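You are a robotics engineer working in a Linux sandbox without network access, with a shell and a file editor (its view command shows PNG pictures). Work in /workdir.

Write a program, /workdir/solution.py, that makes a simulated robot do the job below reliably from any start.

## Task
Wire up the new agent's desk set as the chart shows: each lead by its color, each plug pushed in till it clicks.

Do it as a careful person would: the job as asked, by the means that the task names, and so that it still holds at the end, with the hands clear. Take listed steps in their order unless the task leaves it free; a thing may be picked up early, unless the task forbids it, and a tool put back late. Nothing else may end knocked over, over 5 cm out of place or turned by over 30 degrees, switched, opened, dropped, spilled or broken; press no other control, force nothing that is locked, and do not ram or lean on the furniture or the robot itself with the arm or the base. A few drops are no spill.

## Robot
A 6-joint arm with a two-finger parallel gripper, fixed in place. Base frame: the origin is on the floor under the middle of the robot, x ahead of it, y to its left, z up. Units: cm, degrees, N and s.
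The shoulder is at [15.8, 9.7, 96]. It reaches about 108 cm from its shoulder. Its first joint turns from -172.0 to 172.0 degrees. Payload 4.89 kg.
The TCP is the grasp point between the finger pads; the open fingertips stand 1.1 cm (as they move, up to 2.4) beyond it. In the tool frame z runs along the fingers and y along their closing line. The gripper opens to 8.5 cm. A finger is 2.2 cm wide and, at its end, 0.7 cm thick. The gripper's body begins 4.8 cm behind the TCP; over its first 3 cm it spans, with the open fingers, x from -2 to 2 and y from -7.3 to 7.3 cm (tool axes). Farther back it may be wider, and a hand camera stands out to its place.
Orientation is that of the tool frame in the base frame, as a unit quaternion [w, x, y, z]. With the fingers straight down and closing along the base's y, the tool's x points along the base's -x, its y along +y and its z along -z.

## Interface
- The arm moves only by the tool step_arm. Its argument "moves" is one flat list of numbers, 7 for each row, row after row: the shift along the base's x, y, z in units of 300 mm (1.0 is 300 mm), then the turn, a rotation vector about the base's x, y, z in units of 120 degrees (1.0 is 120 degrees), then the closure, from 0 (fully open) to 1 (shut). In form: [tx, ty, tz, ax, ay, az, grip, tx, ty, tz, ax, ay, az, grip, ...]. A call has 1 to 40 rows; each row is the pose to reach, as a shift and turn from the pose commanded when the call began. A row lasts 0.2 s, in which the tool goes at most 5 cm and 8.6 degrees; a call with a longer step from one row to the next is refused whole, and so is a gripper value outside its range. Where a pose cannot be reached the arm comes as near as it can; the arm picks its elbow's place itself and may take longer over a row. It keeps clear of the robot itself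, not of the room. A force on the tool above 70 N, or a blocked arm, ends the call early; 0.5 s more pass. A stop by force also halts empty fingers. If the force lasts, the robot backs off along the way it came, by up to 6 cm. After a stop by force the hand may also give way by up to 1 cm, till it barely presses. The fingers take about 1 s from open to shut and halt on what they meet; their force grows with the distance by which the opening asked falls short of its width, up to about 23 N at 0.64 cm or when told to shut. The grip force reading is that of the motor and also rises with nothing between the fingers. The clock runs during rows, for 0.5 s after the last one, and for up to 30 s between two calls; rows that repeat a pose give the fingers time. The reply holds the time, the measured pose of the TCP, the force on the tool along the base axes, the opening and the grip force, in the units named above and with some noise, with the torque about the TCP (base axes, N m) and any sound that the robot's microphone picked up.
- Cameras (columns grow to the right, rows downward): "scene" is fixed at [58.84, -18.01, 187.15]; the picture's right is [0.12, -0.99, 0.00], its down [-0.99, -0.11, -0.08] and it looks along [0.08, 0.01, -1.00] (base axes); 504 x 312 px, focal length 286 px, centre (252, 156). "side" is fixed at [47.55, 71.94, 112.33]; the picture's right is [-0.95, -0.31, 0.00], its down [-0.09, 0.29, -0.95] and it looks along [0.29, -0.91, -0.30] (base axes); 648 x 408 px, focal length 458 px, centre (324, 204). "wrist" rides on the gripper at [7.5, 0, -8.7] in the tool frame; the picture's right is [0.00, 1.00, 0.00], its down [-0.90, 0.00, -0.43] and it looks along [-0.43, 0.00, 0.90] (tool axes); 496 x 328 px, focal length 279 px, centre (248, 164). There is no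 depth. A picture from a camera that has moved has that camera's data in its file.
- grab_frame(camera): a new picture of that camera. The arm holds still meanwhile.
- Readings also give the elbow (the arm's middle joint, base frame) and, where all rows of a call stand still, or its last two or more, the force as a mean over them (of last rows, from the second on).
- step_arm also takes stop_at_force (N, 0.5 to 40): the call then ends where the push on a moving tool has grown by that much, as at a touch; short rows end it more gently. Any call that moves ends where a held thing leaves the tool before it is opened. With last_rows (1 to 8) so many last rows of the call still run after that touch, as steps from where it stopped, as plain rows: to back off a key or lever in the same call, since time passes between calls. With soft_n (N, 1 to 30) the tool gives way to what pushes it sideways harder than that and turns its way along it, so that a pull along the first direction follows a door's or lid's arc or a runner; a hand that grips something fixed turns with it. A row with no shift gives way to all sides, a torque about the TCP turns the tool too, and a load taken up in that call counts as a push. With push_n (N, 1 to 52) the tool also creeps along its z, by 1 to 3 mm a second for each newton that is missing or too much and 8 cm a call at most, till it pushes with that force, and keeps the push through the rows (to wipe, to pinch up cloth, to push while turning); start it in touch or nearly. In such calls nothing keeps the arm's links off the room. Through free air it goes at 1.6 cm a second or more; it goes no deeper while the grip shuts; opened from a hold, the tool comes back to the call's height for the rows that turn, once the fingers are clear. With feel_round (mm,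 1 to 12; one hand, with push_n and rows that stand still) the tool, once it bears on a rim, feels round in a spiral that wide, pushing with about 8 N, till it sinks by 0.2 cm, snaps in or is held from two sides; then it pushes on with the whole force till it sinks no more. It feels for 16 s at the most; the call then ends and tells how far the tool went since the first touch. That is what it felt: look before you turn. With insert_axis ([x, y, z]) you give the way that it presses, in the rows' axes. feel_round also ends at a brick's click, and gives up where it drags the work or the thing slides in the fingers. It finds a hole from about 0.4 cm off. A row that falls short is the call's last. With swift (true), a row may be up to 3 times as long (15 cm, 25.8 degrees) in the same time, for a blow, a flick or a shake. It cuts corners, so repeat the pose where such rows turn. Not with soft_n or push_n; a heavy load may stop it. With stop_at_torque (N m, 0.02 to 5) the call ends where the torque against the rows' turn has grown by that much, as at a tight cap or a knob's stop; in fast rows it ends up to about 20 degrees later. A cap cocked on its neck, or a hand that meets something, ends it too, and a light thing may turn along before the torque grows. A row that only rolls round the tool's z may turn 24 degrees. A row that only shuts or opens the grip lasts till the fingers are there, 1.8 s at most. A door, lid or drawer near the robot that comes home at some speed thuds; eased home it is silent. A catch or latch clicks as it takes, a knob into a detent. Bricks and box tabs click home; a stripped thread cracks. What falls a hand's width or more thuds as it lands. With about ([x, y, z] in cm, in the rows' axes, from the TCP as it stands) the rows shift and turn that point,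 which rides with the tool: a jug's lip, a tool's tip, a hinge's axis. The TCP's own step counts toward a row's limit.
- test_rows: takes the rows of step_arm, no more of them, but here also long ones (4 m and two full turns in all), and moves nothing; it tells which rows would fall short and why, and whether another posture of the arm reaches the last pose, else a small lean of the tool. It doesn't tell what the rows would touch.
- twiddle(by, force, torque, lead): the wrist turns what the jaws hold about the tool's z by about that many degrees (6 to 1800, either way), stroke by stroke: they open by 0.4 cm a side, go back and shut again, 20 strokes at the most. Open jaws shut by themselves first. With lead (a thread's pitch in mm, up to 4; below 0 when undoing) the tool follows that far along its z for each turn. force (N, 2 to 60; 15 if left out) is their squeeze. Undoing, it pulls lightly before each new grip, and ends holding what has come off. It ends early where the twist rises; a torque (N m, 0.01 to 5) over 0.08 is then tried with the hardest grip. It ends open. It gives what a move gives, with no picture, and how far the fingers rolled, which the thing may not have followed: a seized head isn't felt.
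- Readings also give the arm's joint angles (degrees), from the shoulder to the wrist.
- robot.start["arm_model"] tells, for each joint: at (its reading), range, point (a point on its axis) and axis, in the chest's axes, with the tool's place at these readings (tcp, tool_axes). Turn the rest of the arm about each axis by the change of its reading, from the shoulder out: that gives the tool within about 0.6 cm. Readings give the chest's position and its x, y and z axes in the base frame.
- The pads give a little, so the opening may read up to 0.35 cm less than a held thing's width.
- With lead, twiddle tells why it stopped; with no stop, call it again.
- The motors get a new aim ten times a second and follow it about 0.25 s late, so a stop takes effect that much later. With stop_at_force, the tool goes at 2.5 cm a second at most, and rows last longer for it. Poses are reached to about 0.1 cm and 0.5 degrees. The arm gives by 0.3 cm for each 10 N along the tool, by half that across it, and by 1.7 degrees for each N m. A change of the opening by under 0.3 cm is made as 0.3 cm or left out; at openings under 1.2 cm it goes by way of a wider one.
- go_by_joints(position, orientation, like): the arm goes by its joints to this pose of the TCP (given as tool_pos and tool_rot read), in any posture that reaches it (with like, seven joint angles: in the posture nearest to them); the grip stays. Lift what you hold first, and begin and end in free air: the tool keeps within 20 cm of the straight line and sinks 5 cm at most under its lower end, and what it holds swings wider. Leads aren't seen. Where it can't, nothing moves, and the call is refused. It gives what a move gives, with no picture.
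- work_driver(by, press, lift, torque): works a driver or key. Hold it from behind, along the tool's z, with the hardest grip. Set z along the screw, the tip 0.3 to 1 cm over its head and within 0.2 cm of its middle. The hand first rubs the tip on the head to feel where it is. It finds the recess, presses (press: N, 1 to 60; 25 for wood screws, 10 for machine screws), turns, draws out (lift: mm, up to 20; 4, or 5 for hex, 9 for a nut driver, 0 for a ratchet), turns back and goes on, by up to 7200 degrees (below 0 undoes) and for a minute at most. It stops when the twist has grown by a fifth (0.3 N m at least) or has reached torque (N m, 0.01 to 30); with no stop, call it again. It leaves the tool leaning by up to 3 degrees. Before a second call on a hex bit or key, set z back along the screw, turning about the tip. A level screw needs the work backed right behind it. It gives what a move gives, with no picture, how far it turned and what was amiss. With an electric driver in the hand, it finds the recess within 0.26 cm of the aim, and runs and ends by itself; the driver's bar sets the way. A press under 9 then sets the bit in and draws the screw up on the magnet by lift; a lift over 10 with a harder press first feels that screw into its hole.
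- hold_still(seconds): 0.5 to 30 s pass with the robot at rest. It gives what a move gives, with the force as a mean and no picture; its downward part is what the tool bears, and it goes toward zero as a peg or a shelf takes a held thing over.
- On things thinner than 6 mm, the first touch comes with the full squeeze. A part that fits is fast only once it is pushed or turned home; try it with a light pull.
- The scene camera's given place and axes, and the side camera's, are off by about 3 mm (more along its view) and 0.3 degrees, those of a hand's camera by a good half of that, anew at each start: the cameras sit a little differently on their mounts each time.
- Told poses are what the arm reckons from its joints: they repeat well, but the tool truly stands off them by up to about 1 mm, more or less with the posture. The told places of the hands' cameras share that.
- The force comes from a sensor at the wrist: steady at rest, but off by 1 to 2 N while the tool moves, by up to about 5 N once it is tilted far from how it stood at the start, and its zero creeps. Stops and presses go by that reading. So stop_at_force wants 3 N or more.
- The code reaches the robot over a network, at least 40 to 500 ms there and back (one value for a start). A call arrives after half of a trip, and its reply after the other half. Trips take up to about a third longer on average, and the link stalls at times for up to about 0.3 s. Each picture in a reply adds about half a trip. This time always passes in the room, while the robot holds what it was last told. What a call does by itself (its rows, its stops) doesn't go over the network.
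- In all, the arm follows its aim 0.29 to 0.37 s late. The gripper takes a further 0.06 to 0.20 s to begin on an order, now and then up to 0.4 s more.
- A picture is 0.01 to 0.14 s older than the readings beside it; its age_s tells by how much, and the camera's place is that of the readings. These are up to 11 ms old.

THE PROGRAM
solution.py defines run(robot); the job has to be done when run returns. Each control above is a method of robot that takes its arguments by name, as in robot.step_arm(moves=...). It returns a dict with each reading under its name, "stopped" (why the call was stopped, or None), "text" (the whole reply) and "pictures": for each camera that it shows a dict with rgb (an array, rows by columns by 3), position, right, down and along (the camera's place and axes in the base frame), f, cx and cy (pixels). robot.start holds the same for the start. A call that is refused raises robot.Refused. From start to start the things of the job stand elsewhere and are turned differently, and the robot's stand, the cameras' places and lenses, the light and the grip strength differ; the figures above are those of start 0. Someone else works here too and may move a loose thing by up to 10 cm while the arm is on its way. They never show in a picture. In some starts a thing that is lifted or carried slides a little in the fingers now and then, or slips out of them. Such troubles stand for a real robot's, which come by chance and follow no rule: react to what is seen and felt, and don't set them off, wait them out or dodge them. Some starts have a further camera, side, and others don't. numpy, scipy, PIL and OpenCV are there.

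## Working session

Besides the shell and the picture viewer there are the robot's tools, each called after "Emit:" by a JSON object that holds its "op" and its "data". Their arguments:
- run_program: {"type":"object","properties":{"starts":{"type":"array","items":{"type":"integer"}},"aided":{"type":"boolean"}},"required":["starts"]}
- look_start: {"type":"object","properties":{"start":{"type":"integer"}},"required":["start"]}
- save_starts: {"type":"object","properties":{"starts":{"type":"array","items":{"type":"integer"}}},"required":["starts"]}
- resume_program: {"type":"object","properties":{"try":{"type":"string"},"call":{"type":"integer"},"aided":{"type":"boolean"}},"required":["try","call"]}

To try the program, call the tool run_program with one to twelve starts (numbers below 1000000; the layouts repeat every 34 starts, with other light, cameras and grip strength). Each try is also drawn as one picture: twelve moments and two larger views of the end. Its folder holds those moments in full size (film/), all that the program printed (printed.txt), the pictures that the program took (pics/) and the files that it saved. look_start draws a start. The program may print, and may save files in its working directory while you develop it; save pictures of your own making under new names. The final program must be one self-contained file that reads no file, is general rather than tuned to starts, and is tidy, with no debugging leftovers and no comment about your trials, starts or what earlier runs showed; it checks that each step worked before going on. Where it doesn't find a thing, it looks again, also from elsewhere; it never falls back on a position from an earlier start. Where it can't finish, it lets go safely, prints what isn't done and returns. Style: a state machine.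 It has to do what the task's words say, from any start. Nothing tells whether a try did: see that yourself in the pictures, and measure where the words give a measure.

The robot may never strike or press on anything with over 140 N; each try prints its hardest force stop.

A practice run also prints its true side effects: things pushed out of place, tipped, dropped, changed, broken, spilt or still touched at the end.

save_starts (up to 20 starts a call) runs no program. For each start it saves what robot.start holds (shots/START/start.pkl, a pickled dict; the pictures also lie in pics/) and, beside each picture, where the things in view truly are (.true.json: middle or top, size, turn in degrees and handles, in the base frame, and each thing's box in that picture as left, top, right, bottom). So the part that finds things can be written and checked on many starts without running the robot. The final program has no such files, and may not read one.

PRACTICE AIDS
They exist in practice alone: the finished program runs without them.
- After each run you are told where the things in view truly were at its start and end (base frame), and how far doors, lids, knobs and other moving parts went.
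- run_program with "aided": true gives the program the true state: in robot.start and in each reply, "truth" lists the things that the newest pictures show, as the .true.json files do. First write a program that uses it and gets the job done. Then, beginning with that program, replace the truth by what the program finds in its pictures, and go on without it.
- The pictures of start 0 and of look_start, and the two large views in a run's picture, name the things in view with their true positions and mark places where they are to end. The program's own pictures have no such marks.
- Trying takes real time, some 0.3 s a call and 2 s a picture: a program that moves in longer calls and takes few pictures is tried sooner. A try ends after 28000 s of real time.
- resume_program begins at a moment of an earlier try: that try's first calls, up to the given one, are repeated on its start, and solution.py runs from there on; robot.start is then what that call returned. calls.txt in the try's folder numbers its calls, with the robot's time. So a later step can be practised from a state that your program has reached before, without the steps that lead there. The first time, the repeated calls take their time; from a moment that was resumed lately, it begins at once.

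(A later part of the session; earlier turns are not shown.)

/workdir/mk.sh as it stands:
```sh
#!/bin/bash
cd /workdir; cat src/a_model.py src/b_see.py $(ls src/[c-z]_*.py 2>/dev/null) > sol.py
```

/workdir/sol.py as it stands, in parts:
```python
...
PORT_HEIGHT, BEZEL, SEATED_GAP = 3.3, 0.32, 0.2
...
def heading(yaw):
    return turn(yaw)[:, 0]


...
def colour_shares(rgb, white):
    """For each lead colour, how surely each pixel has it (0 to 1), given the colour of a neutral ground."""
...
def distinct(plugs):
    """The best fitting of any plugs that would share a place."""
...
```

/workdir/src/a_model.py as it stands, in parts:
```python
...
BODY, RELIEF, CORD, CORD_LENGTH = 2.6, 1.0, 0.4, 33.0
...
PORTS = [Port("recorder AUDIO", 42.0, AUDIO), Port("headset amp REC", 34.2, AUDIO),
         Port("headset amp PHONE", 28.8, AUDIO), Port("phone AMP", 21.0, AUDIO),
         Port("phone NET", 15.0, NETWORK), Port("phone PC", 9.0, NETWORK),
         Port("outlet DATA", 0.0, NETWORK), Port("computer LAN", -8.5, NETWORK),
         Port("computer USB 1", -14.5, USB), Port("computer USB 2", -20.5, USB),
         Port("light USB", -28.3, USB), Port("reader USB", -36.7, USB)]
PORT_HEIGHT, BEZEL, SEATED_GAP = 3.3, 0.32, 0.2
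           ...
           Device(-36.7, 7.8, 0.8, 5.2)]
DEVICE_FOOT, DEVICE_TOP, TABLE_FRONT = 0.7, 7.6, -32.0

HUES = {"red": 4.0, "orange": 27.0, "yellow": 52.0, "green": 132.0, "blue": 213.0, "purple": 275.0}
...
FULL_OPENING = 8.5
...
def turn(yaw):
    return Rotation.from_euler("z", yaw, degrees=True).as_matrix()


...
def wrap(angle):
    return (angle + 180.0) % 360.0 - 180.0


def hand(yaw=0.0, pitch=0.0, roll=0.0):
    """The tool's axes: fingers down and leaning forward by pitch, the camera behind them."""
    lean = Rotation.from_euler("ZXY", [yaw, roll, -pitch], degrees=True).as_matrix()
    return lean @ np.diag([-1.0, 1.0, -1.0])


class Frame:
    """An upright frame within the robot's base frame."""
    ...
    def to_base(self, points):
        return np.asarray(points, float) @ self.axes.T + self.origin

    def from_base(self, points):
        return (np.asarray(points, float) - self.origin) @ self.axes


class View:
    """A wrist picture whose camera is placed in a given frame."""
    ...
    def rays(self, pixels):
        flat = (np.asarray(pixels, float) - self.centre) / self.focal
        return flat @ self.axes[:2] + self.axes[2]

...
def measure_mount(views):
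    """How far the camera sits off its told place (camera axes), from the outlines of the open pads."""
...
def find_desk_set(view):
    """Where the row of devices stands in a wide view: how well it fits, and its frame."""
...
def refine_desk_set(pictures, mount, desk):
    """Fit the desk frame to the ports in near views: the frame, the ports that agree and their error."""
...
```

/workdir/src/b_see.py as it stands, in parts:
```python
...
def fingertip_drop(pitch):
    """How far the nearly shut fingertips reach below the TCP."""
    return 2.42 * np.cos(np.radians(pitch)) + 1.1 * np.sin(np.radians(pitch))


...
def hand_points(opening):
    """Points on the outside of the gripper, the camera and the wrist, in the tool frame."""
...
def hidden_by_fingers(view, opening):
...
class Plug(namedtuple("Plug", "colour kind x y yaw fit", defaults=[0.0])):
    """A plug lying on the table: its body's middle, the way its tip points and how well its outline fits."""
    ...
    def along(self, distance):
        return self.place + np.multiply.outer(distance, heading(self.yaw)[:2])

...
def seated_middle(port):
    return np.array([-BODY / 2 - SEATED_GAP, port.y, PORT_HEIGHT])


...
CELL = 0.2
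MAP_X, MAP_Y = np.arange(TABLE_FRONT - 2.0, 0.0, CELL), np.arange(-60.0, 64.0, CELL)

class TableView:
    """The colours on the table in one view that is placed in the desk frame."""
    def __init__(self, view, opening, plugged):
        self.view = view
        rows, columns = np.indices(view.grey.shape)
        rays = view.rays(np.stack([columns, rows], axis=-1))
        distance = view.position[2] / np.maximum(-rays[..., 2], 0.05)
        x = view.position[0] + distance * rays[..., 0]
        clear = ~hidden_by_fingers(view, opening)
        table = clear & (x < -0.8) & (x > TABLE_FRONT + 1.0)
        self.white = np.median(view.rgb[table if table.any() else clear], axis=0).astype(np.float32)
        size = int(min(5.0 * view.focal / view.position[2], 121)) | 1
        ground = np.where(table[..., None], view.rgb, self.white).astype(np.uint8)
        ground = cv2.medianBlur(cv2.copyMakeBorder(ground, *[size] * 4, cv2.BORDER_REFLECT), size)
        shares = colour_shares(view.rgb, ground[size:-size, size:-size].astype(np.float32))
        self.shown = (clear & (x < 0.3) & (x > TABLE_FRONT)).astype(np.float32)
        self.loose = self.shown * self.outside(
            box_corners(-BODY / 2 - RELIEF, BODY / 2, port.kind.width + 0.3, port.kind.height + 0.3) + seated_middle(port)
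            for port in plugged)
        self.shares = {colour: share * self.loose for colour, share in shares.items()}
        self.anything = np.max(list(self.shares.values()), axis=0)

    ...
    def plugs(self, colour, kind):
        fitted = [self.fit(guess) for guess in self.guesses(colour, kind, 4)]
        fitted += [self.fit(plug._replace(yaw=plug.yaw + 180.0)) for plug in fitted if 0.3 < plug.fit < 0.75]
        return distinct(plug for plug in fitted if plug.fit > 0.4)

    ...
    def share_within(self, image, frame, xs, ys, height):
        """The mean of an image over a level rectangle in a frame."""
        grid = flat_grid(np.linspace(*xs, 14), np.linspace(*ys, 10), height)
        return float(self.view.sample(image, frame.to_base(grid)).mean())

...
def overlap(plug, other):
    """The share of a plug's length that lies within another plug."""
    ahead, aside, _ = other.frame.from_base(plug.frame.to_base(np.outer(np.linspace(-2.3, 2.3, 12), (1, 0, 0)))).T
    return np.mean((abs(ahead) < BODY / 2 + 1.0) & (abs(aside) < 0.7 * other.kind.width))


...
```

View /workdir/v/a.png

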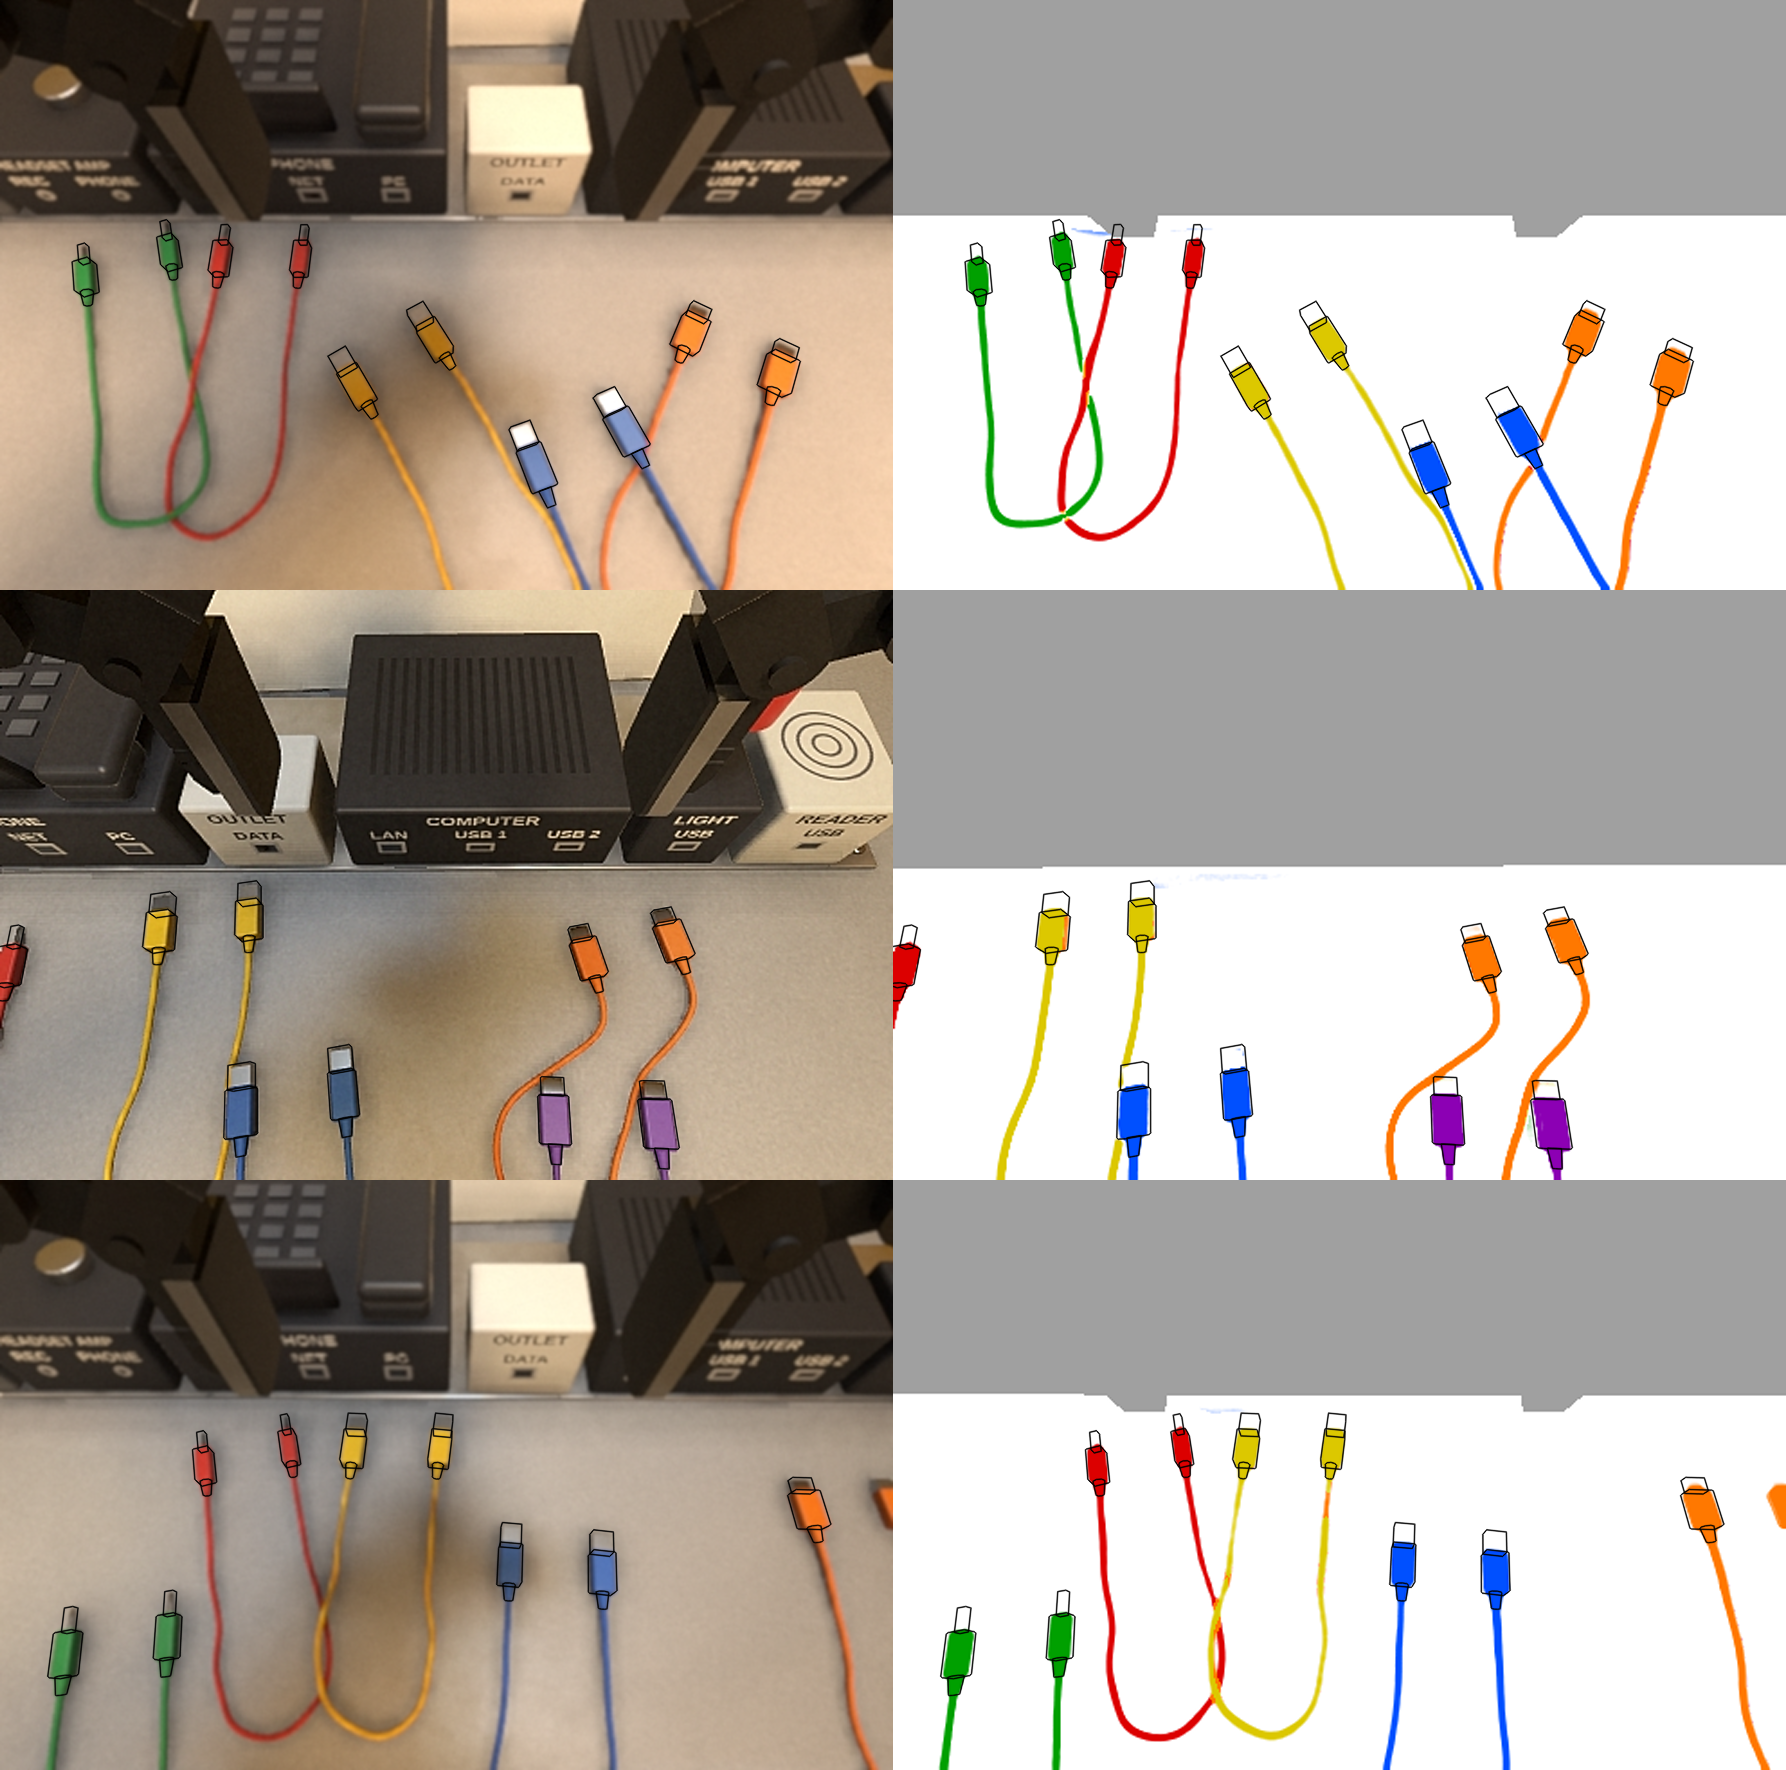

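```bash
cd /workdir && python - <<'E'
s=open('src/b_see.py').read()
s=s.replace('''        x = view.position[0] + distance * rays[..., 0]
        clear = ~hidden_by_fingers(view, opening)
        table = clear & (x < -0.8) & (x > TABLE_FRONT + 1.0)
''','''        x, y = (view.position[axis] + distance * rays[..., axis] for axis in (0, 1))
        clear = ~hidden_by_fingers(view, opening) & (x > TABLE_FRONT) & (y > TABLE_RIGHT) & (y < TABLE_LEFT)
        table = clear & (x < -0.8)
''')
s=s.replace("np.median(view.rgb[table if table.any() else clear], axis=0)","np.median(view.rgb[table | ~table.any()], axis=0)")
s=s.replace("(clear & (x < 0.3) & (x > TABLE_FRONT))","(clear & (x < 0.3))")
s=s.replace("np.arange(-60.0, 64.0, CELL)","np.arange(TABLE_RIGHT, TABLE_LEFT, CELL)")
open('src/b_see.py','w').write(s)
s=open('src/a_model.py').read()
s=s.replace("DEVICE_FOOT, DEVICE_TOP, TABLE_FRONT = 0.7, 7.6, -32.0","DEVICE_FOOT, DEVICE_TOP = 0.7, 7.6\nTABLE_FRONT, TABLE_RIGHT, TABLE_LEFT = -32.0, -55.0, 59.0")
s=s.replace('''def hand(yaw=0.0, pitch=0.0, roll=0.0):
    """The tool's axes: fingers down and leaning forward by pitch, the camera behind them."""
    lean = Rotation.from_euler("ZXY", [yaw, roll, -pitch], degrees=True).as_matrix()
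    return lean @ np.diag([-1.0, 1.0, -1.0])
''','''class Pose(namedtuple("Pose", "x y z yaw pitch roll", defaults=[0.0, 0.0, 0.0])):
    """A pose of the hand: fingers down and leaning forward by pitch, the camera behind them."""
    DOWN = np.diag([-1.0, 1.0, -1.0])

    @classmethod
    def of(cls, position, axes):
        yaw, roll, lean = Rotation.from_matrix(axes @ cls.DOWN).as_euler("ZXY", degrees=True)
        return cls(*position, yaw, -lean, roll)

    @property
    def position(self):
        return np.array(self[:3], float)

    @property
    def axes(self):
        return Rotation.from_euler("ZXY", [self.yaw, self.roll, -self.pitch], degrees=True).as_matrix() @ self.DOWN

    def moved(self, ahead=0.0, left=0.0, up=0.0):
        return Pose(*(self.position + turn(self.yaw) @ (ahead, left, up)), *self[3:])
''')
open('src/a_model.py','w').write(s)
E
cat > src/c_plan.py <<'E'


# ---------------------------------------------------------------- planning

PITCHES = (18.0, 25.0, 32.0)
LOW_GRIP, HIGH_GRIP, CARRYING = 0.12, 0.5, 5.0  # heights of the fingertips over the table

Grip = namedtuple("Grip", "pose opening on_cord cost")


def hand_over(frame, height, pitch, ahead=0.0):
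    """The pose whose nearly shut fingertips stand at a height over a frame's origin."""
    back = 2.42 * np.sin(np.radians(pitch)) + 0.1
    return Pose(*frame.to_base((ahead - back, 0.0, height + fingertip_drop(pitch))), frame.yaw, pitch)


def carried_along(pose, old, new):
    """Where a hand's pose goes when the plug that it holds goes from an old frame to a new one."""
    position = new.to_base(old.from_base(pose.position))
    return Pose(*position, wrap(pose.yaw + new.yaw - old.yaw), pose.pitch, pose.roll)


def seating_pose(grip_pose, plug, port):
    """The hand's pose at which a plug, taken from the table at grip_pose, sits home in its port."""
    return carried_along(grip_pose, plug.frame, Frame(seated_middle(port) + (0.0, 0.0, 0.05 - plug.kind.height / 2)))


def hand_is_clear(pose, opening, plugged):
    """Whether the hand keeps off the devices, their plate, the chart and the plugs that are in."""
    x, y, z = (pose.position + hand_points(opening) @ pose.axes.T).T
    limit = np.select([z < DEVICE_FOOT, z < DEVICE_TOP + 0.5, z < 19.0], [-1.1, -0.25, 0.5], 7.0)
    struck = (x > limit) & (y > PORTS[-1].y - 7.0) & (y < PORTS[0].y + 7.0)
    for port in plugged:
        struck |= (x > -BODY - RELIEF - 0.5) & (abs(y - port.y) < port.kind.width / 2 + 0.3) & (z < PORT_HEIGHT + 1.0)
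    return not struck.any()


def way_down_is_clear(pose, opening, plugged):
    return all(hand_is_clear(pose.moved(up=up), opening, plugged) for up in (0.0, 2.5, 5.0))


def under_fingers(table, image, frame, ahead, inner, outer):
    """How much of the ground that each finger sweeps is taken up."""
    return [table.share_within(image, frame, (ahead - 1.25, ahead + 1.2), (side * inner, side * outer), 0.3)
            for side in (-1.0, 1.0)]


def plugs_in_the_way(plugs, frame, ahead, outer):
    """Whether any of the plugs lies where the fingers come down."""
    for plug in plugs:
        line = plug.along(np.linspace(-BODY / 2 - 0.5, BODY / 2 + plug.kind.tip - 0.3, 9))
        x, y, _ = frame.from_base(np.column_stack([line, np.zeros(len(line))])).T
        if np.any((abs(x - ahead) < 1.1 + plug.kind.width / 2) & (abs(y) < outer + plug.kind.width / 2)):
            return True
    return False


def body_grips(plug, table, others, plugged):
    """The ways to take a plug by its body, the best first."""
    beside, half, grips = table.beside(plug), plug.kind.width / 2, []
    foreign = table.anything - table.shares[plug.colour]
    for ahead in (0.0, -0.35, -0.7, 0.2):
        on_top = table.share_within(foreign, plug.frame, (max(ahead - 1.2, -1.1), min(ahead + 1.2, 1.1)),
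                                    (0.2 - half, half - 0.2), plug.kind.height + 0.1)
        for gap in (0.6, 0.35):
            outer = half + gap + 0.85
            if plugs_in_the_way(others, plug.frame, ahead, outer):
                continue
            taken = max(under_fingers(table, beside, plug.frame, ahead, half + 0.1, outer))
            crowded = taken > 0.03
            cost = 0.6 * abs(ahead) + (0.6 - gap) + crowded * (1.5 + 3.0 * taken) + 6.0 * (on_top > 0.1)
            for pitch in PITCHES:
                pose = hand_over(plug.frame, HIGH_GRIP if crowded else LOW_GRIP, pitch, ahead)
                if way_down_is_clear(pose, 2 * (half + gap), plugged):
                    grips.append(Grip(pose, 2 * (half + gap), False, cost + (pitch - PITCHES[0]) / 20.0))
    return sorted(grips, key=lambda grip: grip.cost)


def cord_grips(plug, table, others, plugged):
    """The ways to take a plug by its cord, the best first."""
    grips = []
    for number, frame in list(enumerate(table.cord(plug, 12.0)))[2:]:
        if frame.origin[0] < TABLE_FRONT + 2.0 or plugs_in_the_way(others, frame, 0.0, 1.5):
            continue
        taken = max(under_fingers(table, table.anything, frame, 0.0, 0.45, 1.5))
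        taken += table.share_within(table.anything - table.shares[plug.colour], frame, (-1.2, 1.2), (-0.3, 0.3), 0.3)
        for pitch in (6.0, PITCHES[0], PITCHES[-1]):
            pose = hand_over(frame, 0.08, pitch)
            if way_down_is_clear(pose, 1.6, plugged):
                grips.append(Grip(pose, 1.6, True, 4.0 + 0.1 * number + 20.0 * taken + pitch / 30.0))
    return sorted(grips, key=lambda grip: grip.cost)


def expected_cord(first, second):
    """Points along a cord that joins two plugs."""
    ends = [plug.along(-BODY / 2 - RELIEF) for plug in (first, second)]
    t = np.linspace(0.0, 1.0, 40)[:, None]
    for pull in np.arange(2.0, 26.0):
        near, far = (plug.along(-BODY / 2 - RELIEF - pull) for plug in (first, second))
        curve = (1 - t) ** 3 * ends[0] + 3 * t * (1 - t) ** 2 * near + 3 * t ** 2 * (1 - t) * far + t ** 3 * ends[1]
        if np.linalg.norm(np.diff(curve, axis=0), axis=1).sum() > CORD_LENGTH - 2 * RELIEF:
            break
    return curve


def plug_in(port, colour):
    return Plug(colour, port.kind, *seated_middle(port)[:2], 0.0)


def trouble_of_move(plug, port, other_end, loose):
    """How much plugging this plug into this port would hamper the plugs that still lie on the table."""
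    seated, trouble = plug_in(port, plug.colour), 0.0
    cord = expected_cord(seated, other_end or plug)
    for other in loose:
        if other is plug:
            continue
        if other.x > -8.0 and abs(other.y - port.y) < 4.0:
            trouble += 5.0
        path = cord[:24] if other is other_end else cord
        trouble += 2.0 * np.clip(2.0 - np.linalg.norm(path - other.place, axis=1).min() / 2.0, 0.0, 1.0)
    if other_end in loose:
        trouble += 0.2 * max(np.linalg.norm(seated.place - other_end.place) - 16.0, 0.0)
    return trouble


def clear_spot(plug, table, port, others, plugged):
    """A frame on the table, near a plug's port, where it can be laid down and taken again by its body."""
    taken = table.anything - table.shares[plug.colour]
    spots = []
    for x in np.arange(-6.0, -24.0, -1.0):
        for y in np.arange(-14.0, 14.1, 1.0) + plug.y:
            spot = Frame((x, y, 0.0))
            pose = hand_over(spot, LOW_GRIP, PITCHES[0])
            if plugs_in_the_way(others, spot, 0.0, 3.0) or not way_down_is_clear(pose, 3.0, plugged):
                continue
            unseen = 1.0 - table.share_within(table.shown, spot, (-3.0, 3.0), (-2.6, 2.6), 0.3)
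            cost = 60.0 * table.share_within(taken, spot, (-3.0, 3.0), (-2.6, 2.6), 0.3) + 5.0 * unseen
            spots.append((cost + 0.08 * np.hypot(x - plug.x, y - plug.y) + 0.04 * np.hypot(x + 7.0, y - port.y), x, y))
    return Frame((*min(spots)[1:], 0.0)) if spots else Frame((-12.0, plug.y, 0.0))
E
cat > src/d_arm.py <<'E'


# ---------------------------------------------------------------- the arm

class Arm:
    """The robot's arm and wrist camera, worked in a given frame."""

    def __init__(self, robot):
        self.robot, self.frame, self.reading = robot, Frame(), robot.start
        self.mount, self.opening, self.sounds = np.zeros(3), FULL_OPENING, []

    @property
    def pose(self):
        w, x, y, z = self.reading["tool_rot"]
        axes = self.frame.axes.T @ Rotation.from_quat([x, y, z, w]).as_matrix()
        return Pose.of(self.frame.from_base(self.reading["tool_pos"]), axes)

    @property
    def width(self):
        return float(self.reading["grip_width"])

    @property
    def force(self):
        return np.array(self.reading.get("mean force", self.reading["force"]), float) @ self.frame.axes

    def rows(self, start, poses):
        rows = []
        for pose in poses:
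            shift = self.frame.axes @ (pose.position - start.position)
            twist = self.frame.axes @ Rotation.from_matrix(pose.axes @ start.axes.T).as_rotvec(degrees=True)
            rows += [*(shift / 30.0), *(twist / 120.0), 1.0 - self.opening / FULL_OPENING]
        return [float(value) for value in rows]

    def call(self, rows, **options):
        """One call of step_arm; tells whether it ran to its end."""
        self.reading = self.robot.step_arm(moves=rows, **options)
        if self.reading.get("heard"):
            self.sounds.append(str(self.reading["heard"]))
        return not self.reading["stopped"]

    def move(self, *path, step=4.0, hold=1, opening=None, **options):
        """Go through the poses in rows of at most the given step; tells whether the last was reached."""
        self.opening = self.opening if opening is None else opening
        poses, last = [], self.pose
        for goal in path:
            change = np.subtract(goal, last)
            count = int(max(np.linalg.norm(change[:3]) / step, np.linalg.norm(change[3:]) / 7.0)) + 1
            poses += [Pose(*(np.add(last, change * k / count))) for k in range(1, count + 1)]
            last = goal
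        while poses:
            part, poses = poses[:22], poses[22:]
            if not self.call(self.rows(self.pose, part + part[-1:] * (0 if poses else hold)), **options):
                return False
        return True

    def set_opening(self, opening):
        self.opening, pose = opening, self.pose
        self.call(self.rows(pose, [pose] * 4))

    def reaches(self, pose):
        return "would fall short" not in self.robot.test_rows(moves=self.rows(self.pose, [pose]))

    def picture(self):
        return self.robot.grab_frame(camera="wrist")["pictures"]["wrist"]

    def view(self):
        return View(self.picture(), self.mount, self.frame)
E
cat > src/e_job.py <<'E'


# ---------------------------------------------------------------- the job

Sighting = namedtuple("Sighting", "plug table")

FIRST_LOOKS = [Pose(44.0, -20.0, 110.0, 0.0, 28.0), Pose(36.0, -28.0, 114.0, -8.0, 28.0),
               Pose(44.0, -5.0, 114.0, -10.0, 25.0), Pose(44.0, -35.0, 114.0, 10.0, 25.0),
               Pose(44.0, 10.0, 114.0, 15.0, 25.0)]
CHART_LOOKS = [Pose(-22.0, 0.0, 32.0, 0.0, 52.0), Pose(-16.0, -5.0, 30.0, 0.0, 52.0),
               Pose(-20.0, 12.0, 32.0, -10.0, 50.0), Pose(-20.0, -15.0, 32.0, 10.0, 50.0),
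               Pose(-28.0, 0.0, 36.0, 0.0, 48.0)]
PORT_LOOKS = [Pose(-10.0, y, 11.0, 0.0, 27.0) for y in (37.0, 22.0, 4.0, -14.0, -30.0)]
TABLE_LOOKS = [Pose(-19.0, y, 24.0) for y in (30.0, 2.0, -26.0)]
FURTHER_LOOKS = [Pose(-14.0, y, 16.0, yaw, 12.0) for y, yaw in ((42.0, -25.0), (16.0, 25.0), (-12.0, -25.0), (-34.0, -15.0))]
PARKED = Pose(-24.0, 0.0, 30.0)
PORT_OFFSETS = [(0.0, 0.0), (0.0, -0.35), (0.0, 0.35), (0.33, 0.0), (-0.33, 0.0), (0.0, -0.7)]
MOST_TRIES = 7


class Wiring:
    """The job as a state machine: each state is a method that returns the next one, or None at the end."""

    def __init__(self, robot):
        self.arm = Arm(robot)
        self.colours = {}  # the chart's colour for each port
        self.plugged = set()
        self.tries = dict.fromkeys(HUES, 0)
        self.tables, self.loose = {}, []
        self.plug = self.port = self.table = self.grip = self.spot = None
        self.refused, self.checks = [], 0

    def run(self):
        state = self.locate_set
        while state:
            state = state()

    # ------------------------------------------------------------ helpers

    def open_ports(self, colour):
        return [port for port in PORTS if self.colours[port] == colour and port not in self.plugged]

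    def others(self):
        return [seen.plug for seen in self.loose if seen.plug.colour != self.plug.colour or overlap(seen.plug, self.plug) < 0.2]

    def travel(self, goal, opening):
        """Go to a pose with the empty hand, by way of a height that clears the leads."""
        here = self.arm.pose
        path = [here._replace(x=min(here.x, -8.0), z=max(here.z, 10.0))] if here.z < 9.9 or here.x > -7.9 else []
        if abs(goal.yaw) > 30.0 or goal.z < 9.9:
            path.append(goal._replace(x=min(goal.x, -8.0), z=max(goal.z, 10.0)))
        return self.arm.move(*path, goal, opening=opening)

    def within_reach(self, pose):
        """A pose for looking, drawn back from the devices till the arm reaches it."""
        for back in (0.0, 3.0, 6.0, 10.0):
            nearer = pose._replace(x=pose.x - back, y=pose.y - back * np.sign(pose.y), pitch=pose.pitch + back)
            if self.arm.reaches(nearer):
                break
        return nearer

    def look_at_table(self, pose):
        self.travel(pose, FULL_OPENING)
        table = TableView(self.arm.view(), self.arm.width, self.plugged)
        return [Sighting(plug, table) for colour in HUES for port in self.open_ports(colour)[:1]
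                for plug in table.plugs(colour, port.kind)]

    def lower(self, pose):
        """Bring the fingers down to a pose, the last part slowly and ready to stop at a touch."""
        if self.arm.move(pose.moved(up=1.3), hold=0, stop_at_force=5.0):
            self.arm.move(pose, step=0.2, stop_at_force=4.0)
        return self.arm.pose.z - pose.z

    def holding(self):
        if self.grip.on_cord:
            return 0.12 < self.arm.width < CORD + 0.1
        return -0.16 < self.arm.width - self.plug.kind.width < 0.08

    def let_go(self):
        self.arm.set_opening(max(self.grip.opening, self.arm.width + 0.8))
        self.arm.move(self.arm.pose.moved(up=CARRYING), hold=0)

    def carry_to(self, goal):
        """Lift what is held and take it to a pose at carrying height, turning it well away from the devices."""
        here = self.arm.pose
        height = self.grip.pose.z + CARRYING
        back = -7.0 - 4.0 * min(abs(here.yaw) / 60.0, 1.0)
        path = [here._replace(x=min(here.x, max(here.x - 1.0, back)), z=max(here.z, height - 2.0)),
                here._replace(x=min(here.x, back), z=height), goal._replace(x=min(goal.x, -7.0), z=height)]
        return self.arm.move(*path, goal, stop_at_force=7.0) and self.holding()

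    # ------------------------------------------------------------ states: finding the way about

    def locate_set(self):
        pictures = [self.arm.robot.start["pictures"]["wrist"]]
        for pose in FIRST_LOOKS:
            self.arm.move(pose, opening=FULL_OPENING)
            pictures.append(self.arm.picture())
            self.arm.mount = measure_mount([View(picture) for picture in pictures])
            score, desk = find_desk_set(View(pictures[-1], self.arm.mount))
            if score > 0.5:
                self.arm.frame = desk
                return self.read_chart
        print("The desk set was not found; nothing is wired.")
        return None

    def read_chart(self):
        for pose in CHART_LOOKS:
            self.arm.move(pose)
            wiring = read_chart(self.arm.view())
            if wiring:
                self.colours = dict(zip(PORTS, wiring))
                return self.sight_ports
        print("The chart could not be read; nothing is wired.")
        return self.park

    def sight_ports(self):
        pictures = []
        for back in (0.0, 4.0):
            for pose in PORT_LOOKS:
                self.arm.move(self.within_reach(pose.moved(ahead=-back, up=back / 2)))
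                pictures.append(self.arm.picture())
            desk, ports, error = refine_desk_set(pictures, self.arm.mount, self.arm.frame)
            if len(ports) >= 9 and error < 1.0:
                self.arm.frame = desk
                return self.survey
        print("The ports could not be made out; nothing is wired.")
        return self.park

    def survey(self):
        """Find the loose plugs; views in which nothing can have moved are kept."""
        wanted = {colour: len(self.open_ports(colour)) for colour in HUES}
        if not any(wanted.values()):
            return self.check_ports
        for looks in (TABLE_LOOKS, TABLE_LOOKS, FURTHER_LOOKS):
            for pose in sorted(set(looks) - set(self.tables), key=lambda pose: abs(pose.y - self.arm.pose.y)):
                self.tables[pose] = self.look_at_table(pose if looks is TABLE_LOOKS else self.within_reach(pose))
            self.loose = best_sightings([seen for sightings in self.tables.values() for seen in sightings], wanted)
            if len(self.loose) == sum(wanted.values()):
                break
            if looks is TABLE_LOOKS:
                self.tables = {pose: seen for pose, seen in self.tables.items() if pose not in self.stale}
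            self.stale = set()
        return self.choose
E
```

```text
(no output)
```

```bash
cd /workdir && python - <<'E'
s=open('src/e_job.py').read()
i=s.index('    def survey(self):')
s=s[:i]+'''    def survey(self):
        wanted = {colour: len(self.open_ports(colour)) for colour in HUES}
        if not any(wanted.values()):
            return self.check_ports
        likely = {min(TABLE_LOOKS, key=lambda pose: abs(pose.y - plug.y)) for plug, _ in self.loose} or TABLE_LOOKS
        looks = sorted(TABLE_LOOKS, key=lambda pose: (pose not in likely, abs(pose.y - self.arm.pose.y)))
        sightings = []
        for number, pose in enumerate(looks + FURTHER_LOOKS, 1):
            self.travel(self.within_reach(pose), FULL_OPENING)
            table = TableView(self.arm.view(), self.arm.width, self.plugged)
            sightings += [Sighting(plug, table) for colour in HUES for port in self.open_ports(colour)[:1]
                          for plug in table.plugs(colour, port.kind)]
            self.loose = best_sightings(sightings, wanted)
            if number >= len(likely) and sum(plug.fit > 0.55 for plug, _ in self.loose) == sum(wanted.values()):
                break
        return self.choose

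    def choose(self):
        """Pick the plug and port that are the easiest and leave the rest the least covered."""
        loose, options = [plug for plug, _ in self.loose], []
        for plug, table in self.loose:
            grips = self.grips(plug, table) if self.tries[plug.colour] < MOST_TRIES else []
            ports = self.open_ports(plug.colour) if grips else []
            ends = [other for other in loose if other.colour == plug.colour and other is not plug]
            ends += [plug_in(port, plug.colour) for port in self.plugged if self.colours[port] == plug.colour]
            for port in ports:
                cost = grips[0].cost + trouble_of_move(plug, port, ends[0] if ends else None, loose)
                cost += 0.3 * self.tries[plug.colour] - 0.03 * plug.x + 0.02 * abs(plug.y - self.arm.pose.y)
                if len(ports) == 2 and ends:
                    cost += 0.8 * (is_left_end(plug, ends[0]) != (port is ports[0]))
                else:
                    cost -= 1.0
                options.append((cost, plug, port, grips[0]))
        if not options:
            self.empty_surveys += 1
            return self.survey if self.empty_surveys < 3 else self.check_ports
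        _, self.plug, self.port, self.grip = min(options, key=lambda option: option[0])
        return self.inspect

    # ------------------------------------------------------------ states: one plug

    def inspect(self):
        """Look at the chosen plug from near, and settle how to take it."""
        self.tries[self.plug.colour] += 1
        for _ in range(3):
            expected = self.plug
            self.travel(self.near_look(expected), LOOK_OPENING)
            self.table = TableView(self.arm.view(), self.arm.width, self.plugged)
            found = self.table.plugs(expected.colour, expected.kind)
            near = [plug for plug in found if np.linalg.norm(plug.place - expected.place) < 3.0]
            if not near:
                return self.survey
            self.plug = max(near, key=lambda plug: plug.fit - 0.1 * np.linalg.norm(plug.place - expected.place))
            if np.linalg.norm(self.plug.place - expected.place) < 1.2 and abs(wrap(self.plug.yaw - expected.yaw)) < 25.0:
                break
        for grip in self.grips(self.plug, self.table)[:12]:
            seat = seating_pose(grip.pose, self.plug, self.port)
            if self.arm.reaches(grip.pose) and (grip.on_cord or self.arm.reaches(seat.moved(ahead=1.0))):
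                self.grip = grip
                return self.grasp
        return self.survey

    def grasp(self):
        grip, arm = self.grip, self.arm
        arm.move(grip.pose.moved(up=4.0), opening=grip.opening)
        self.lower(grip.pose)
        highest = 0.25 if grip.on_cord else HIGH_GRIP + 0.15
        if arm.pose.z - fingertip_drop(grip.pose.pitch) < highest:
            arm.set_opening(0.0)
            if self.holding():
                self.grip = grip._replace(pose=arm.pose)
                if grip.on_cord:
                    return self.draw_out
                x, y, _ = arm.pose.moved(ahead=(self.plug.place - arm.pose[:2]) @ heading(arm.pose.yaw)[:2]).position
                self.plug = self.plug._replace(x=x, y=y, yaw=arm.pose.yaw)
                return self.carry
        self.failed_grips.append(grip)
        self.let_go()
        return self.survey

    def draw_out(self):
        """Draw a plug back by its cord, from under or beside whatever is in the way."""
        here = self.arm.pose
        room = (here.x - TABLE_FRONT - 3.0) if abs(here.yaw) < 90.0 else -here.x - 10.0
        self.arm.move(here.moved(ahead=-np.clip(room, 0.0, 5.0), up=0.8), stop_at_force=6.0)
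        return self.lay_down if self.holding() else self.recover

    def carry(self):
        """Take the plug before its port and see that it still sits in the fingers as it was taken."""
        self.seat = seating_pose(self.grip.pose, self.plug, self.port)
        front = self.seat.moved(ahead=-self.plug.kind.tip - 0.8)
        arrived = self.carry_to(front)
        if not self.holding():
            return self.recover
        view, here = self.arm.view(), self.arm.pose
        self.table = TableView(view, self.arm.width, self.plugged)
        middle = here.position + here.axes @ self.seat.axes.T @ (seated_middle(self.port) - self.seat.position)
        share = colour_shares(view.rgb, self.table.white)[self.plug.colour]
        self.slide, self.sure = axial_offset(view, share, self.plug.kind, middle, here.yaw)
        return self.find_hole if arrived and abs(self.slide) < 0.45 else self.lay_down

    def find_hole(self):
        """Enter the port gently; where the tip meets the rim, draw back and try a little aside."""
        arm = self.arm
        touch = self.seat.moved(ahead=SEATED_GAP - self.plug.kind.tip)
        arm.sounds.clear()
        for left, up in PORT_OFFSETS:
            start = touch.moved(-0.5, left, up)
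            arm.move(start, stop_at_force=8.0)
            if np.abs(arm.pose.position - start.position).max() > 0.09:
                arm.move(start, stop_at_force=8.0)
            self.free_force = arm.force[0]
            arm.move(arm.pose.moved(ahead=1.15), step=0.12, hold=2, stop_at_force=11.0)
            if not self.holding():
                return self.recover
            if arm.pose.x - touch.x > 0.36:
                return self.press_home
            arm.move(arm.pose._replace(x=start.x), hold=0)
        return self.lay_down

    def press_home(self):
        """Push harder by steps till the plug clicks."""
        arm = self.arm
        for force in (17.0, 22.0, 27.0, 32.0):
            if arm.sounds:
                break
            more = max(force - (self.free_force - arm.force[0]), 3.0)
            way = max(self.seat.x - arm.pose.x, 0.0) + more / ARM_STIFFNESS
            arm.move(arm.pose.moved(ahead=way), step=0.12, hold=2, stop_at_force=more + 2.0)
        home = any("snap" in sound or "click" in sound for sound in arm.sounds) and arm.pose.x > self.seat.x - 0.5
        arm.move(arm.pose.moved(ahead=min(arm.force[0] - self.free_force, 0.0) / ARM_STIFFNESS), hold=0)
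        if home:
            return self.release
        drawn_out = arm.move(arm.pose.moved(ahead=-2.5), step=0.15, stop_at_force=14.0)
        if not self.holding():
            return self.recover
        return self.lay_down if drawn_out else self.release

    def release(self):
        self.arm.set_opening(self.plug.kind.width + 1.1)
        self.arm.move(self.arm.pose.moved(ahead=-0.4, up=2.0), self.arm.pose.moved(ahead=-3.0, up=5.0), hold=0)
        self.plugged.add(self.port)
        self.loose = [seen for seen in self.loose if seen.plug in self.others(self.plug)]
        self.tries[self.plug.colour] = 0
        return self.survey

    def lay_down(self):
        """Lay the held plug on a clear spot, pointing at the devices, to take it anew."""
        held = carried_along_frame(self.plug.frame, self.grip.pose, self.arm.pose)
        now = self.plug._replace(x=held.origin[0], y=held.origin[1])
        spot = clear_spot(now, self.table, self.port, self.others(self.plug), self.plugged)
        pose = carried_along(self.grip.pose, self.plug.frame, spot)
        if self.carry_to(pose.moved(up=3.0)):
            self.lower(pose.moved(up=0.05))
        elif self.holding():
            self.lower(self.arm.pose._replace(z=pose.z + 0.05))
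        self.let_go()
        self.loose = [seen for seen in self.loose if seen.plug in self.others(self.plug)]
        self.plug = self.plug._replace(x=spot.origin[0], y=spot.origin[1], yaw=spot.yaw)
        self.loose.append(Sighting(self.plug, self.table))
        return self.inspect if self.tries[self.plug.colour] < MOST_TRIES else self.survey

    def recover(self):
        """The plug has left the fingers: open them and look for it."""
        self.let_go()
        return self.survey

    # ------------------------------------------------------------ states: the end

    def check_ports(self):
        """Look at every port that has clicked, and go on with any lead whose plug isn't there."""
        self.checks += 1
        seen = set()
        for pose in sorted(PORT_LOOKS, key=lambda pose: pose.y * -np.sign(self.arm.pose.y)):
            self.travel(self.within_reach(pose), FULL_OPENING)
            view = self.arm.view()
            shares = colour_shares(view.rgb, TableView(view, self.arm.width, self.plugged).white)
            for port in self.plugged:
                if abs(port.y - pose.y) < 12.0:
                    offset, fit = axial_offset(view, shares[self.colours[port]], port.kind, seated_middle(port))
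                    if abs(offset) < 0.5 and fit > 0.7:
                        seen.add(port)
        lost = self.plugged - seen
        self.unseen = lost
        return self.park

    def park(self):
        self.travel(PARKED, FULL_OPENING)
        for port, colour in self.colours.items():
            if port not in self.plugged:
                print(f"Not done: the {colour} lead is not in the {port.name} port.")
        if len(self.plugged) == len(PORTS):
            print("All twelve plugs have clicked home.")
        return None


def run(robot):
    Wiring(robot).run()
'''
s=s.replace('''        self.tables, self.loose = {}, []
        self.plug = self.port = self.table = self.grip = self.spot = None
        self.refused, self.checks = [], 0
''','''        self.loose, self.failed_grips = [], []
        self.plug = self.port = self.table = self.grip = self.seat = None
        self.free_force, self.empty_surveys, self.checks = 0.0, 0, 0
''')
a=s.index('    def others(self):'); b=s.index('    def travel(')
s=s[:a]+'''    def others(self, plug):
        return [other for other, _ in self.loose
                if other.colour != plug.colour or np.linalg.norm(other.place - plug.place) > 2.0]

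    def grips(self, plug, table):
        """The ways to take a plug, the best first; those like one that has failed come later."""
        def cost(grip):
            alike = [old for old in self.failed_grips if old.on_cord == grip.on_cord
                     and np.linalg.norm(old.pose.position - grip.pose.position) < 1.5]
            return grip.cost + 4.0 * len(alike)

        grips = [grip._replace(cost=cost(grip)) for ways in (body_grips, cord_grips)
                 for grip in ways(plug, table, self.others(plug), self.plugged)]
        return sorted(grips, key=lambda grip: grip.cost)

    def near_look(self, plug):
        """A pose from which the camera sees a plug and its cord from near, from behind if there is room."""
        for share in (1.0, 0.5, 0.0):
            for pitch in PITCHES:
                pose = hand_over(Frame(plug.frame.origin, share * plug.yaw), CARRYING + 0.5, pitch, 0.5)
                if hand_is_clear(pose, LOOK_OPENING, self.plugged) and self.arm.reaches(pose):
                    return pose
        return self.within_reach(pose._replace(x=min(pose.x, -6.0)))

'''+s[b:]
a=s.index('    def look_at_table('); b=s.index('    def lower(')
s=s[:a]+s[b:]
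s=s.replace('''            self.arm.move(pose, step=0.2, stop_at_force=4.0)
        return self.arm.pose.z - pose.z
''','''            self.arm.move(pose, step=0.2, stop_at_force=4.0)
''')
s=s.replace('''MOST_TRIES = 7
''','''LOOK_OPENING, ARM_STIFFNESS, MOST_TRIES = 4.0, 38.0, 8


def best_sightings(sightings, wanted):
    """The best sighting of each plug, and no more of a colour than are wanted."""
    rated = {plug._replace(fit=plug.fit - 0.004 * abs(plug.y - table.view.position[1])): table
             for plug, table in sightings}
    plugs = distinct(rated)
    return [Sighting(plug, rated[plug]) for colour, count in wanted.items()
            for plug in [plug for plug in plugs if plug.colour == colour][:count]]
''')
s=s.replace('''        held = carried_along_frame(self.plug.frame, self.grip.pose, self.arm.pose)
        now = self.plug._replace(x=held.origin[0], y=held.origin[1])
        spot = clear_spot(now, self.table, self.port, self.others(self.plug), self.plugged)
''','''        spot = clear_spot(self.arm.pose, self.plug.colour, self.table, self.port, self.others(self.plug), self.plugged)
''')
open('src/e_job.py','w').write(s)
s=open('src/c_plan.py').read()
s=s.replace('''def clear_spot(plug, table, port, others, plugged):
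    """A frame on the table, near a plug's port, where it can be laid down and taken again by its body."""
    taken = table.anything - table.shares[plug.colour]''','''def is_left_end(plug, other):
    way = heading(plug.yaw) + heading(other.yaw)
    return way[0] * (plug.y - other.y) > way[1] * (plug.x - other.x)


def clear_spot(near, colour, table, port, others, plugged):
    """A frame on the table where a plug can be laid down and taken again by its body."""
    taken = table.anything - table.shares[colour]''')
s=s.replace("+ plug.y:","+ near.y:").replace("np.hypot(x - plug.x, y - plug.y)","np.hypot(x - near.x, y - near.y)").replace("Frame((-12.0, plug.y, 0.0))","Frame((-12.0, near.y, 0.0))")
open('src/c_plan.py','w').write(s)
E
cat > dbg.py <<'E'


# ================= development hooks
import pickle as _pk, time as _tm, traceback as _tb
_LOG=[]; _N=[0]
def _f(p): return '('+' '.join('%.2f'%v for v in p)+')'
def _p(p): return '%s(%.1f %.1f %.0f f%.2f)'%(p.colour[:3],p.x,p.y,p.yaw,p.fit)
_call=Arm.call
def _c(self,rows,**o):
    r=_call(self,rows,**o)
    if self.reading['stopped'] or self.reading.get('heard') or _N[0] in('find_hole','press_home'):
        print('      call',_f(self.pose[:3]),'F',_f(self.force),'w',self.width,o.get('stop_at_force'),(self.reading['stopped'] or '')[:70],self.reading.get('heard') or '')
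    return r
Arm.call=_c
_pic=Arm.picture
def _pi(self):
    p=_pic(self); _LOG.append(dict(tag=_N[0],pic=p,mount=self.mount,frame=(self.frame.origin,self.frame.yaw),width=self.width,pose=tuple(self.pose),t=self.reading['time_s'],plugged=[q.name for q in _J[0].plugged],plug=_J[0].plug and tuple(_J[0].plug[2:])+(_J[0].plug.colour,))); return p
Arm.picture=_pi
_ao=axial_offset
def axial_offset(view,share,kind,middle,yaw=0.):
    r=_ao(view,share,kind,middle,yaw); print('      axial y=%.1f %.2f fit %.2f'%(middle[1],*r)); return r
_J=[None]
def _run(self):
    _J[0]=self; state=self.locate_set; seq=[]
    try:
        while state:
            n=state.__name__; _N[0]=n; t=_tm.process_time(); state=state(); a=self.arm
            x=''
            if n=='sight_ports': x=_f(a.frame.origin)+' %.2f mount '%a.frame.yaw+_f(a.mount)
            if n=='survey': x=' '.join(_p(p) for p,_ in self.loose)
            if n in('choose','inspect') and self.plug: x='%s -> %s grip %s cord=%s open %.1f cost %.1f'%(_p(self.plug),self.port.name,_f(self.grip.pose[:5]),self.grip.on_cord,self.grip.opening,self.grip.cost)
            if n=='grasp': x='tipz %.2f w %.2f'%(self.grip.pose.z-fingertip_drop(self.grip.pose.pitch),a.width)
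            if n=='carry': x='seat '+_f(self.seat[:5])+' w %.2f'%a.width
            print('%.0f #%d %s [%.1fs] %s'%(a.reading['time_s'],len(_LOG),n,_tm.process_time()-t,x),flush=True); seq.append(n)
    except Exception: print(_tb.format_exc())
    finally:
        _pk.dump(_LOG,open('log.pkl','wb'))
        print('\n'*60+'SUMMARY t=%.0f plugged %d'%(self.arm.reading['time_s'],len(self.plugged)),{k:seq.count(k) for k in('inspect','grasp','draw_out','carry','find_hole','press_home','lay_down','recover')},'unseen',[p.name for p in getattr(self,'unseen',[])])
Wiring.run=_run
E
cat > mk.sh <<'E'
#!/bin/bash
cd /workdir; cat src/[a-z]_*.py > sol.py
if [ "$1" = dev ]; then cat sol.py dbg.py > solution.py; fi
if [ "$1" = final ]; then cp sol.py solution.py; fi
E
./mk.sh dev; python -c "import solution"; python -m pyflakes sol.py 2>/dev/null | head; grep -n "hand(" sol.py
```

```text
(no output)
```

Emit:
{"op": "run_program", "data": {"starts": [0]}}

```text
start 0: the program ran to its end; ended at 1244 s after 686 calls; force stops 0; side effects: none; picture: runs/007_start0/film.png
truly, at the start (base frame, cm): red lead middle [66.0, 7.6, 74.3]; red plug middle [77.1, 10.7, 74.5], turned -89.0 degrees; red plug middle [77.2, 4.7, 74.5], turned -89.0 degrees; green lead middle [61.8, 23.3, 74.3]; green plug middle [73.3, 24.3, 74.5], turned -100.0 degrees; green plug middle [72.3, 18.4, 74.5], turned -100.0 degrees; blue lead middle [61.6, -22.4, 74.3]; blue plug middle [72.8, -19.5, 74.6], turned -90.0 degrees; blue plug middle [72.7, -25.5, 74.6], turned -90.0 degrees; yellow lead middle [71.7, -5.1, 74.3]; yellow plug middle [82.3, -0.6, 74.6], turned -82.0 degrees; yellow plug middle [83.1, -6.6, 74.6], turned -82.0 degrees; purple lead middle [68.5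, -54.6, 74.3]; purple plug middle [79.2, -50.6, 74.5], turned -85.0 degrees; purple plug middle [79.7, -56.6, 74.5], turned -85.0 degrees; orange lead middle [60.6, -39.0, 74.3]
truly, at the end (base frame, cm): red lead middle [74.7, 22.6, 76.6]; red plug middle [85.0, 18.7, 77.3], turned 56.0 degrees; red plug middle [85.4, 26.5, 77.3], turned -90.0 degrees; green lead middle [76.0, 7.8, 75.8]; green plug middle [85.4, 13.3, 77.3], turned -90.0 degrees; green plug middle [85.4, 5.5, 77.3], turned -90.0 degrees; blue lead middle [77.3, -7.4, 76.2]; blue plug middle [85.3, -0.5, 77.3], turned -90.0 degrees; blue plug middle [85.3, -15.5, 77.3], turned -90.0 degrees; yellow lead middle [78.0, -13.0, 76.2]; yellow plug middle [85.3, -24.0, 77.3], turned -90.0 degrees; yellow plug middle [85.3, -6.5, 77.3], turned -90.0 degrees; purple lead middle [71.7, -34.7, 75.8]; purple plug middle [75.5, -31.8, 74.9], turned -95.0 degrees; purple plug middle [85.0, -43.8, 77.3], turned -92.0 degrees; orange lead middle [81.0, -44.8, 76.2]
[0.3s] ora(-10.4 -40.1 10 f0.90) -> reader USB grip (-11.24 -40.24 2.76 10.15 18.00) cord=False open 2.9 cost 0.0
1162 #92 grasp [0.0s] tipz 0.04 w 1.72
      axial y=-36.7 0.05 fit 0.89
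1169 #93 carry [0.2s] seat (-2.40 -36.70 5.54 0.00 17.90) w 1.72
      call (-3.73 -36.71 5.48) F (-1.20 0.90 -1.40) w 1.72 8.0  
      call (-2.80 -36.74 5.53) F (-9.62 2.20 0.33) w 1.72 11.0  
1175 #93 find_hole [0.0s] 
      call (-2.25 -36.74 5.52) F (-13.59 2.87 0.14) w 1.67 10.579420704052703  snap
      call (-2.28 -36.73 5.49) F (-2.20 0.20 -1.00) w 1.67 None  
1178 #93 press_home [0.0s] 
1182 #93 release [0.0s] 
1184 #94 survey [0.2s] pur(-10.2 -20.2 -19 f0.69)
1184 #94 choose [0.1s] pur(-10.2 -20.2 -19 f0.69) -> computer USB 1 grip (-12.12 -19.50 3.14 -19.09 32.00) cord=False open 2.9 cost 3.0
1188 #95 inspect [0.4s] pur(-9.9 -20.4 -27 f0.73) -> computer USB 1 grip (-15.59 -14.30 2.60 -67.25 6.00) cord=True open 1.6 cost 5.5
1199 #95 grasp [0.0s] tipz 0.09 w 0.29
1202 #95 draw_out [0.0s] 
1214 #95 lay_down [0.4s] 
1218 #96 inspect [0.4s] pur(-11.0 -12.7 0 f0.73) -> computer USB 1 grip (-15.66 -14.29 2.62 -67.51 6.04) cord=True open 1.6 cost 5.5
1221 #97 survey [0.2s] pur(-10.8 -15.9 2 f0.65)
1221 #97 choose [0.0s] pur(-11.0 -12.7 0 f0.73) -> computer USB 1 grip (-15.66 -14.29 2.62 -67.51 6.04) cord=True open 1.6 cost 5.5
1223 #98 survey [0.2s] pur(-10.8 -15.9 3 f0.65)
1223 #98 choose [0.0s] pur(-11.0 -12.7 0 f0.73) -> computer USB 1 grip (-15.66 -14.29 2.62 -67.51 6.04) cord=True open 1.6 cost 5.5
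1226 #99 survey [0.2s] pur(-10.8 -15.9 3 f0.64)
1226 #99 choose [0.0s] pur(-11.0 -12.7 0 f0.73) -> computer USB 1 grip (-15.66 -14.29 2.62 -67.51 6.04) cord=True open 1.6 cost 5.5
      axial y=-20.5 -0.10 fit 0.90
      axial y=-36.7 0.10 fit 0.90
      axial y=-28.3 -0.10 fit 0.88
      axial y=-20.5 0.00 fit 0.94
      axial y=-8.5 -0.10 fit 0.92
      axial y=0.0 0.15 fit 0.92
      axial y=15.0 0.00 fit 0.91
      axial y=9.0 0.10 fit 0.95
      axial y=21.0 -0.20 fit 0.89
      axial y=28.8 -0.15 fit 0.95
      axial y=15.0 -0.05 fit 0.94
      axial y=28.8 -0.15 fit 0.90
      axial y=42.0 0.00 fit 0.95
      axial y=34.2 -0.30 fit 0.90
1240 #104 check_ports [0.8s] 
Not done: the purple lead is not in the computer USB 1 port.
1244 #104 park [0.0s] 




























































SUMMARY t=1244 plugged 11 {'inspect': 30, 'grasp': 27, 'draw_out': 6, 'carry': 19, 'find_hole': 16, 'press_home': 11, 'lay_down': 12, 'recover': 2} unseen []
```

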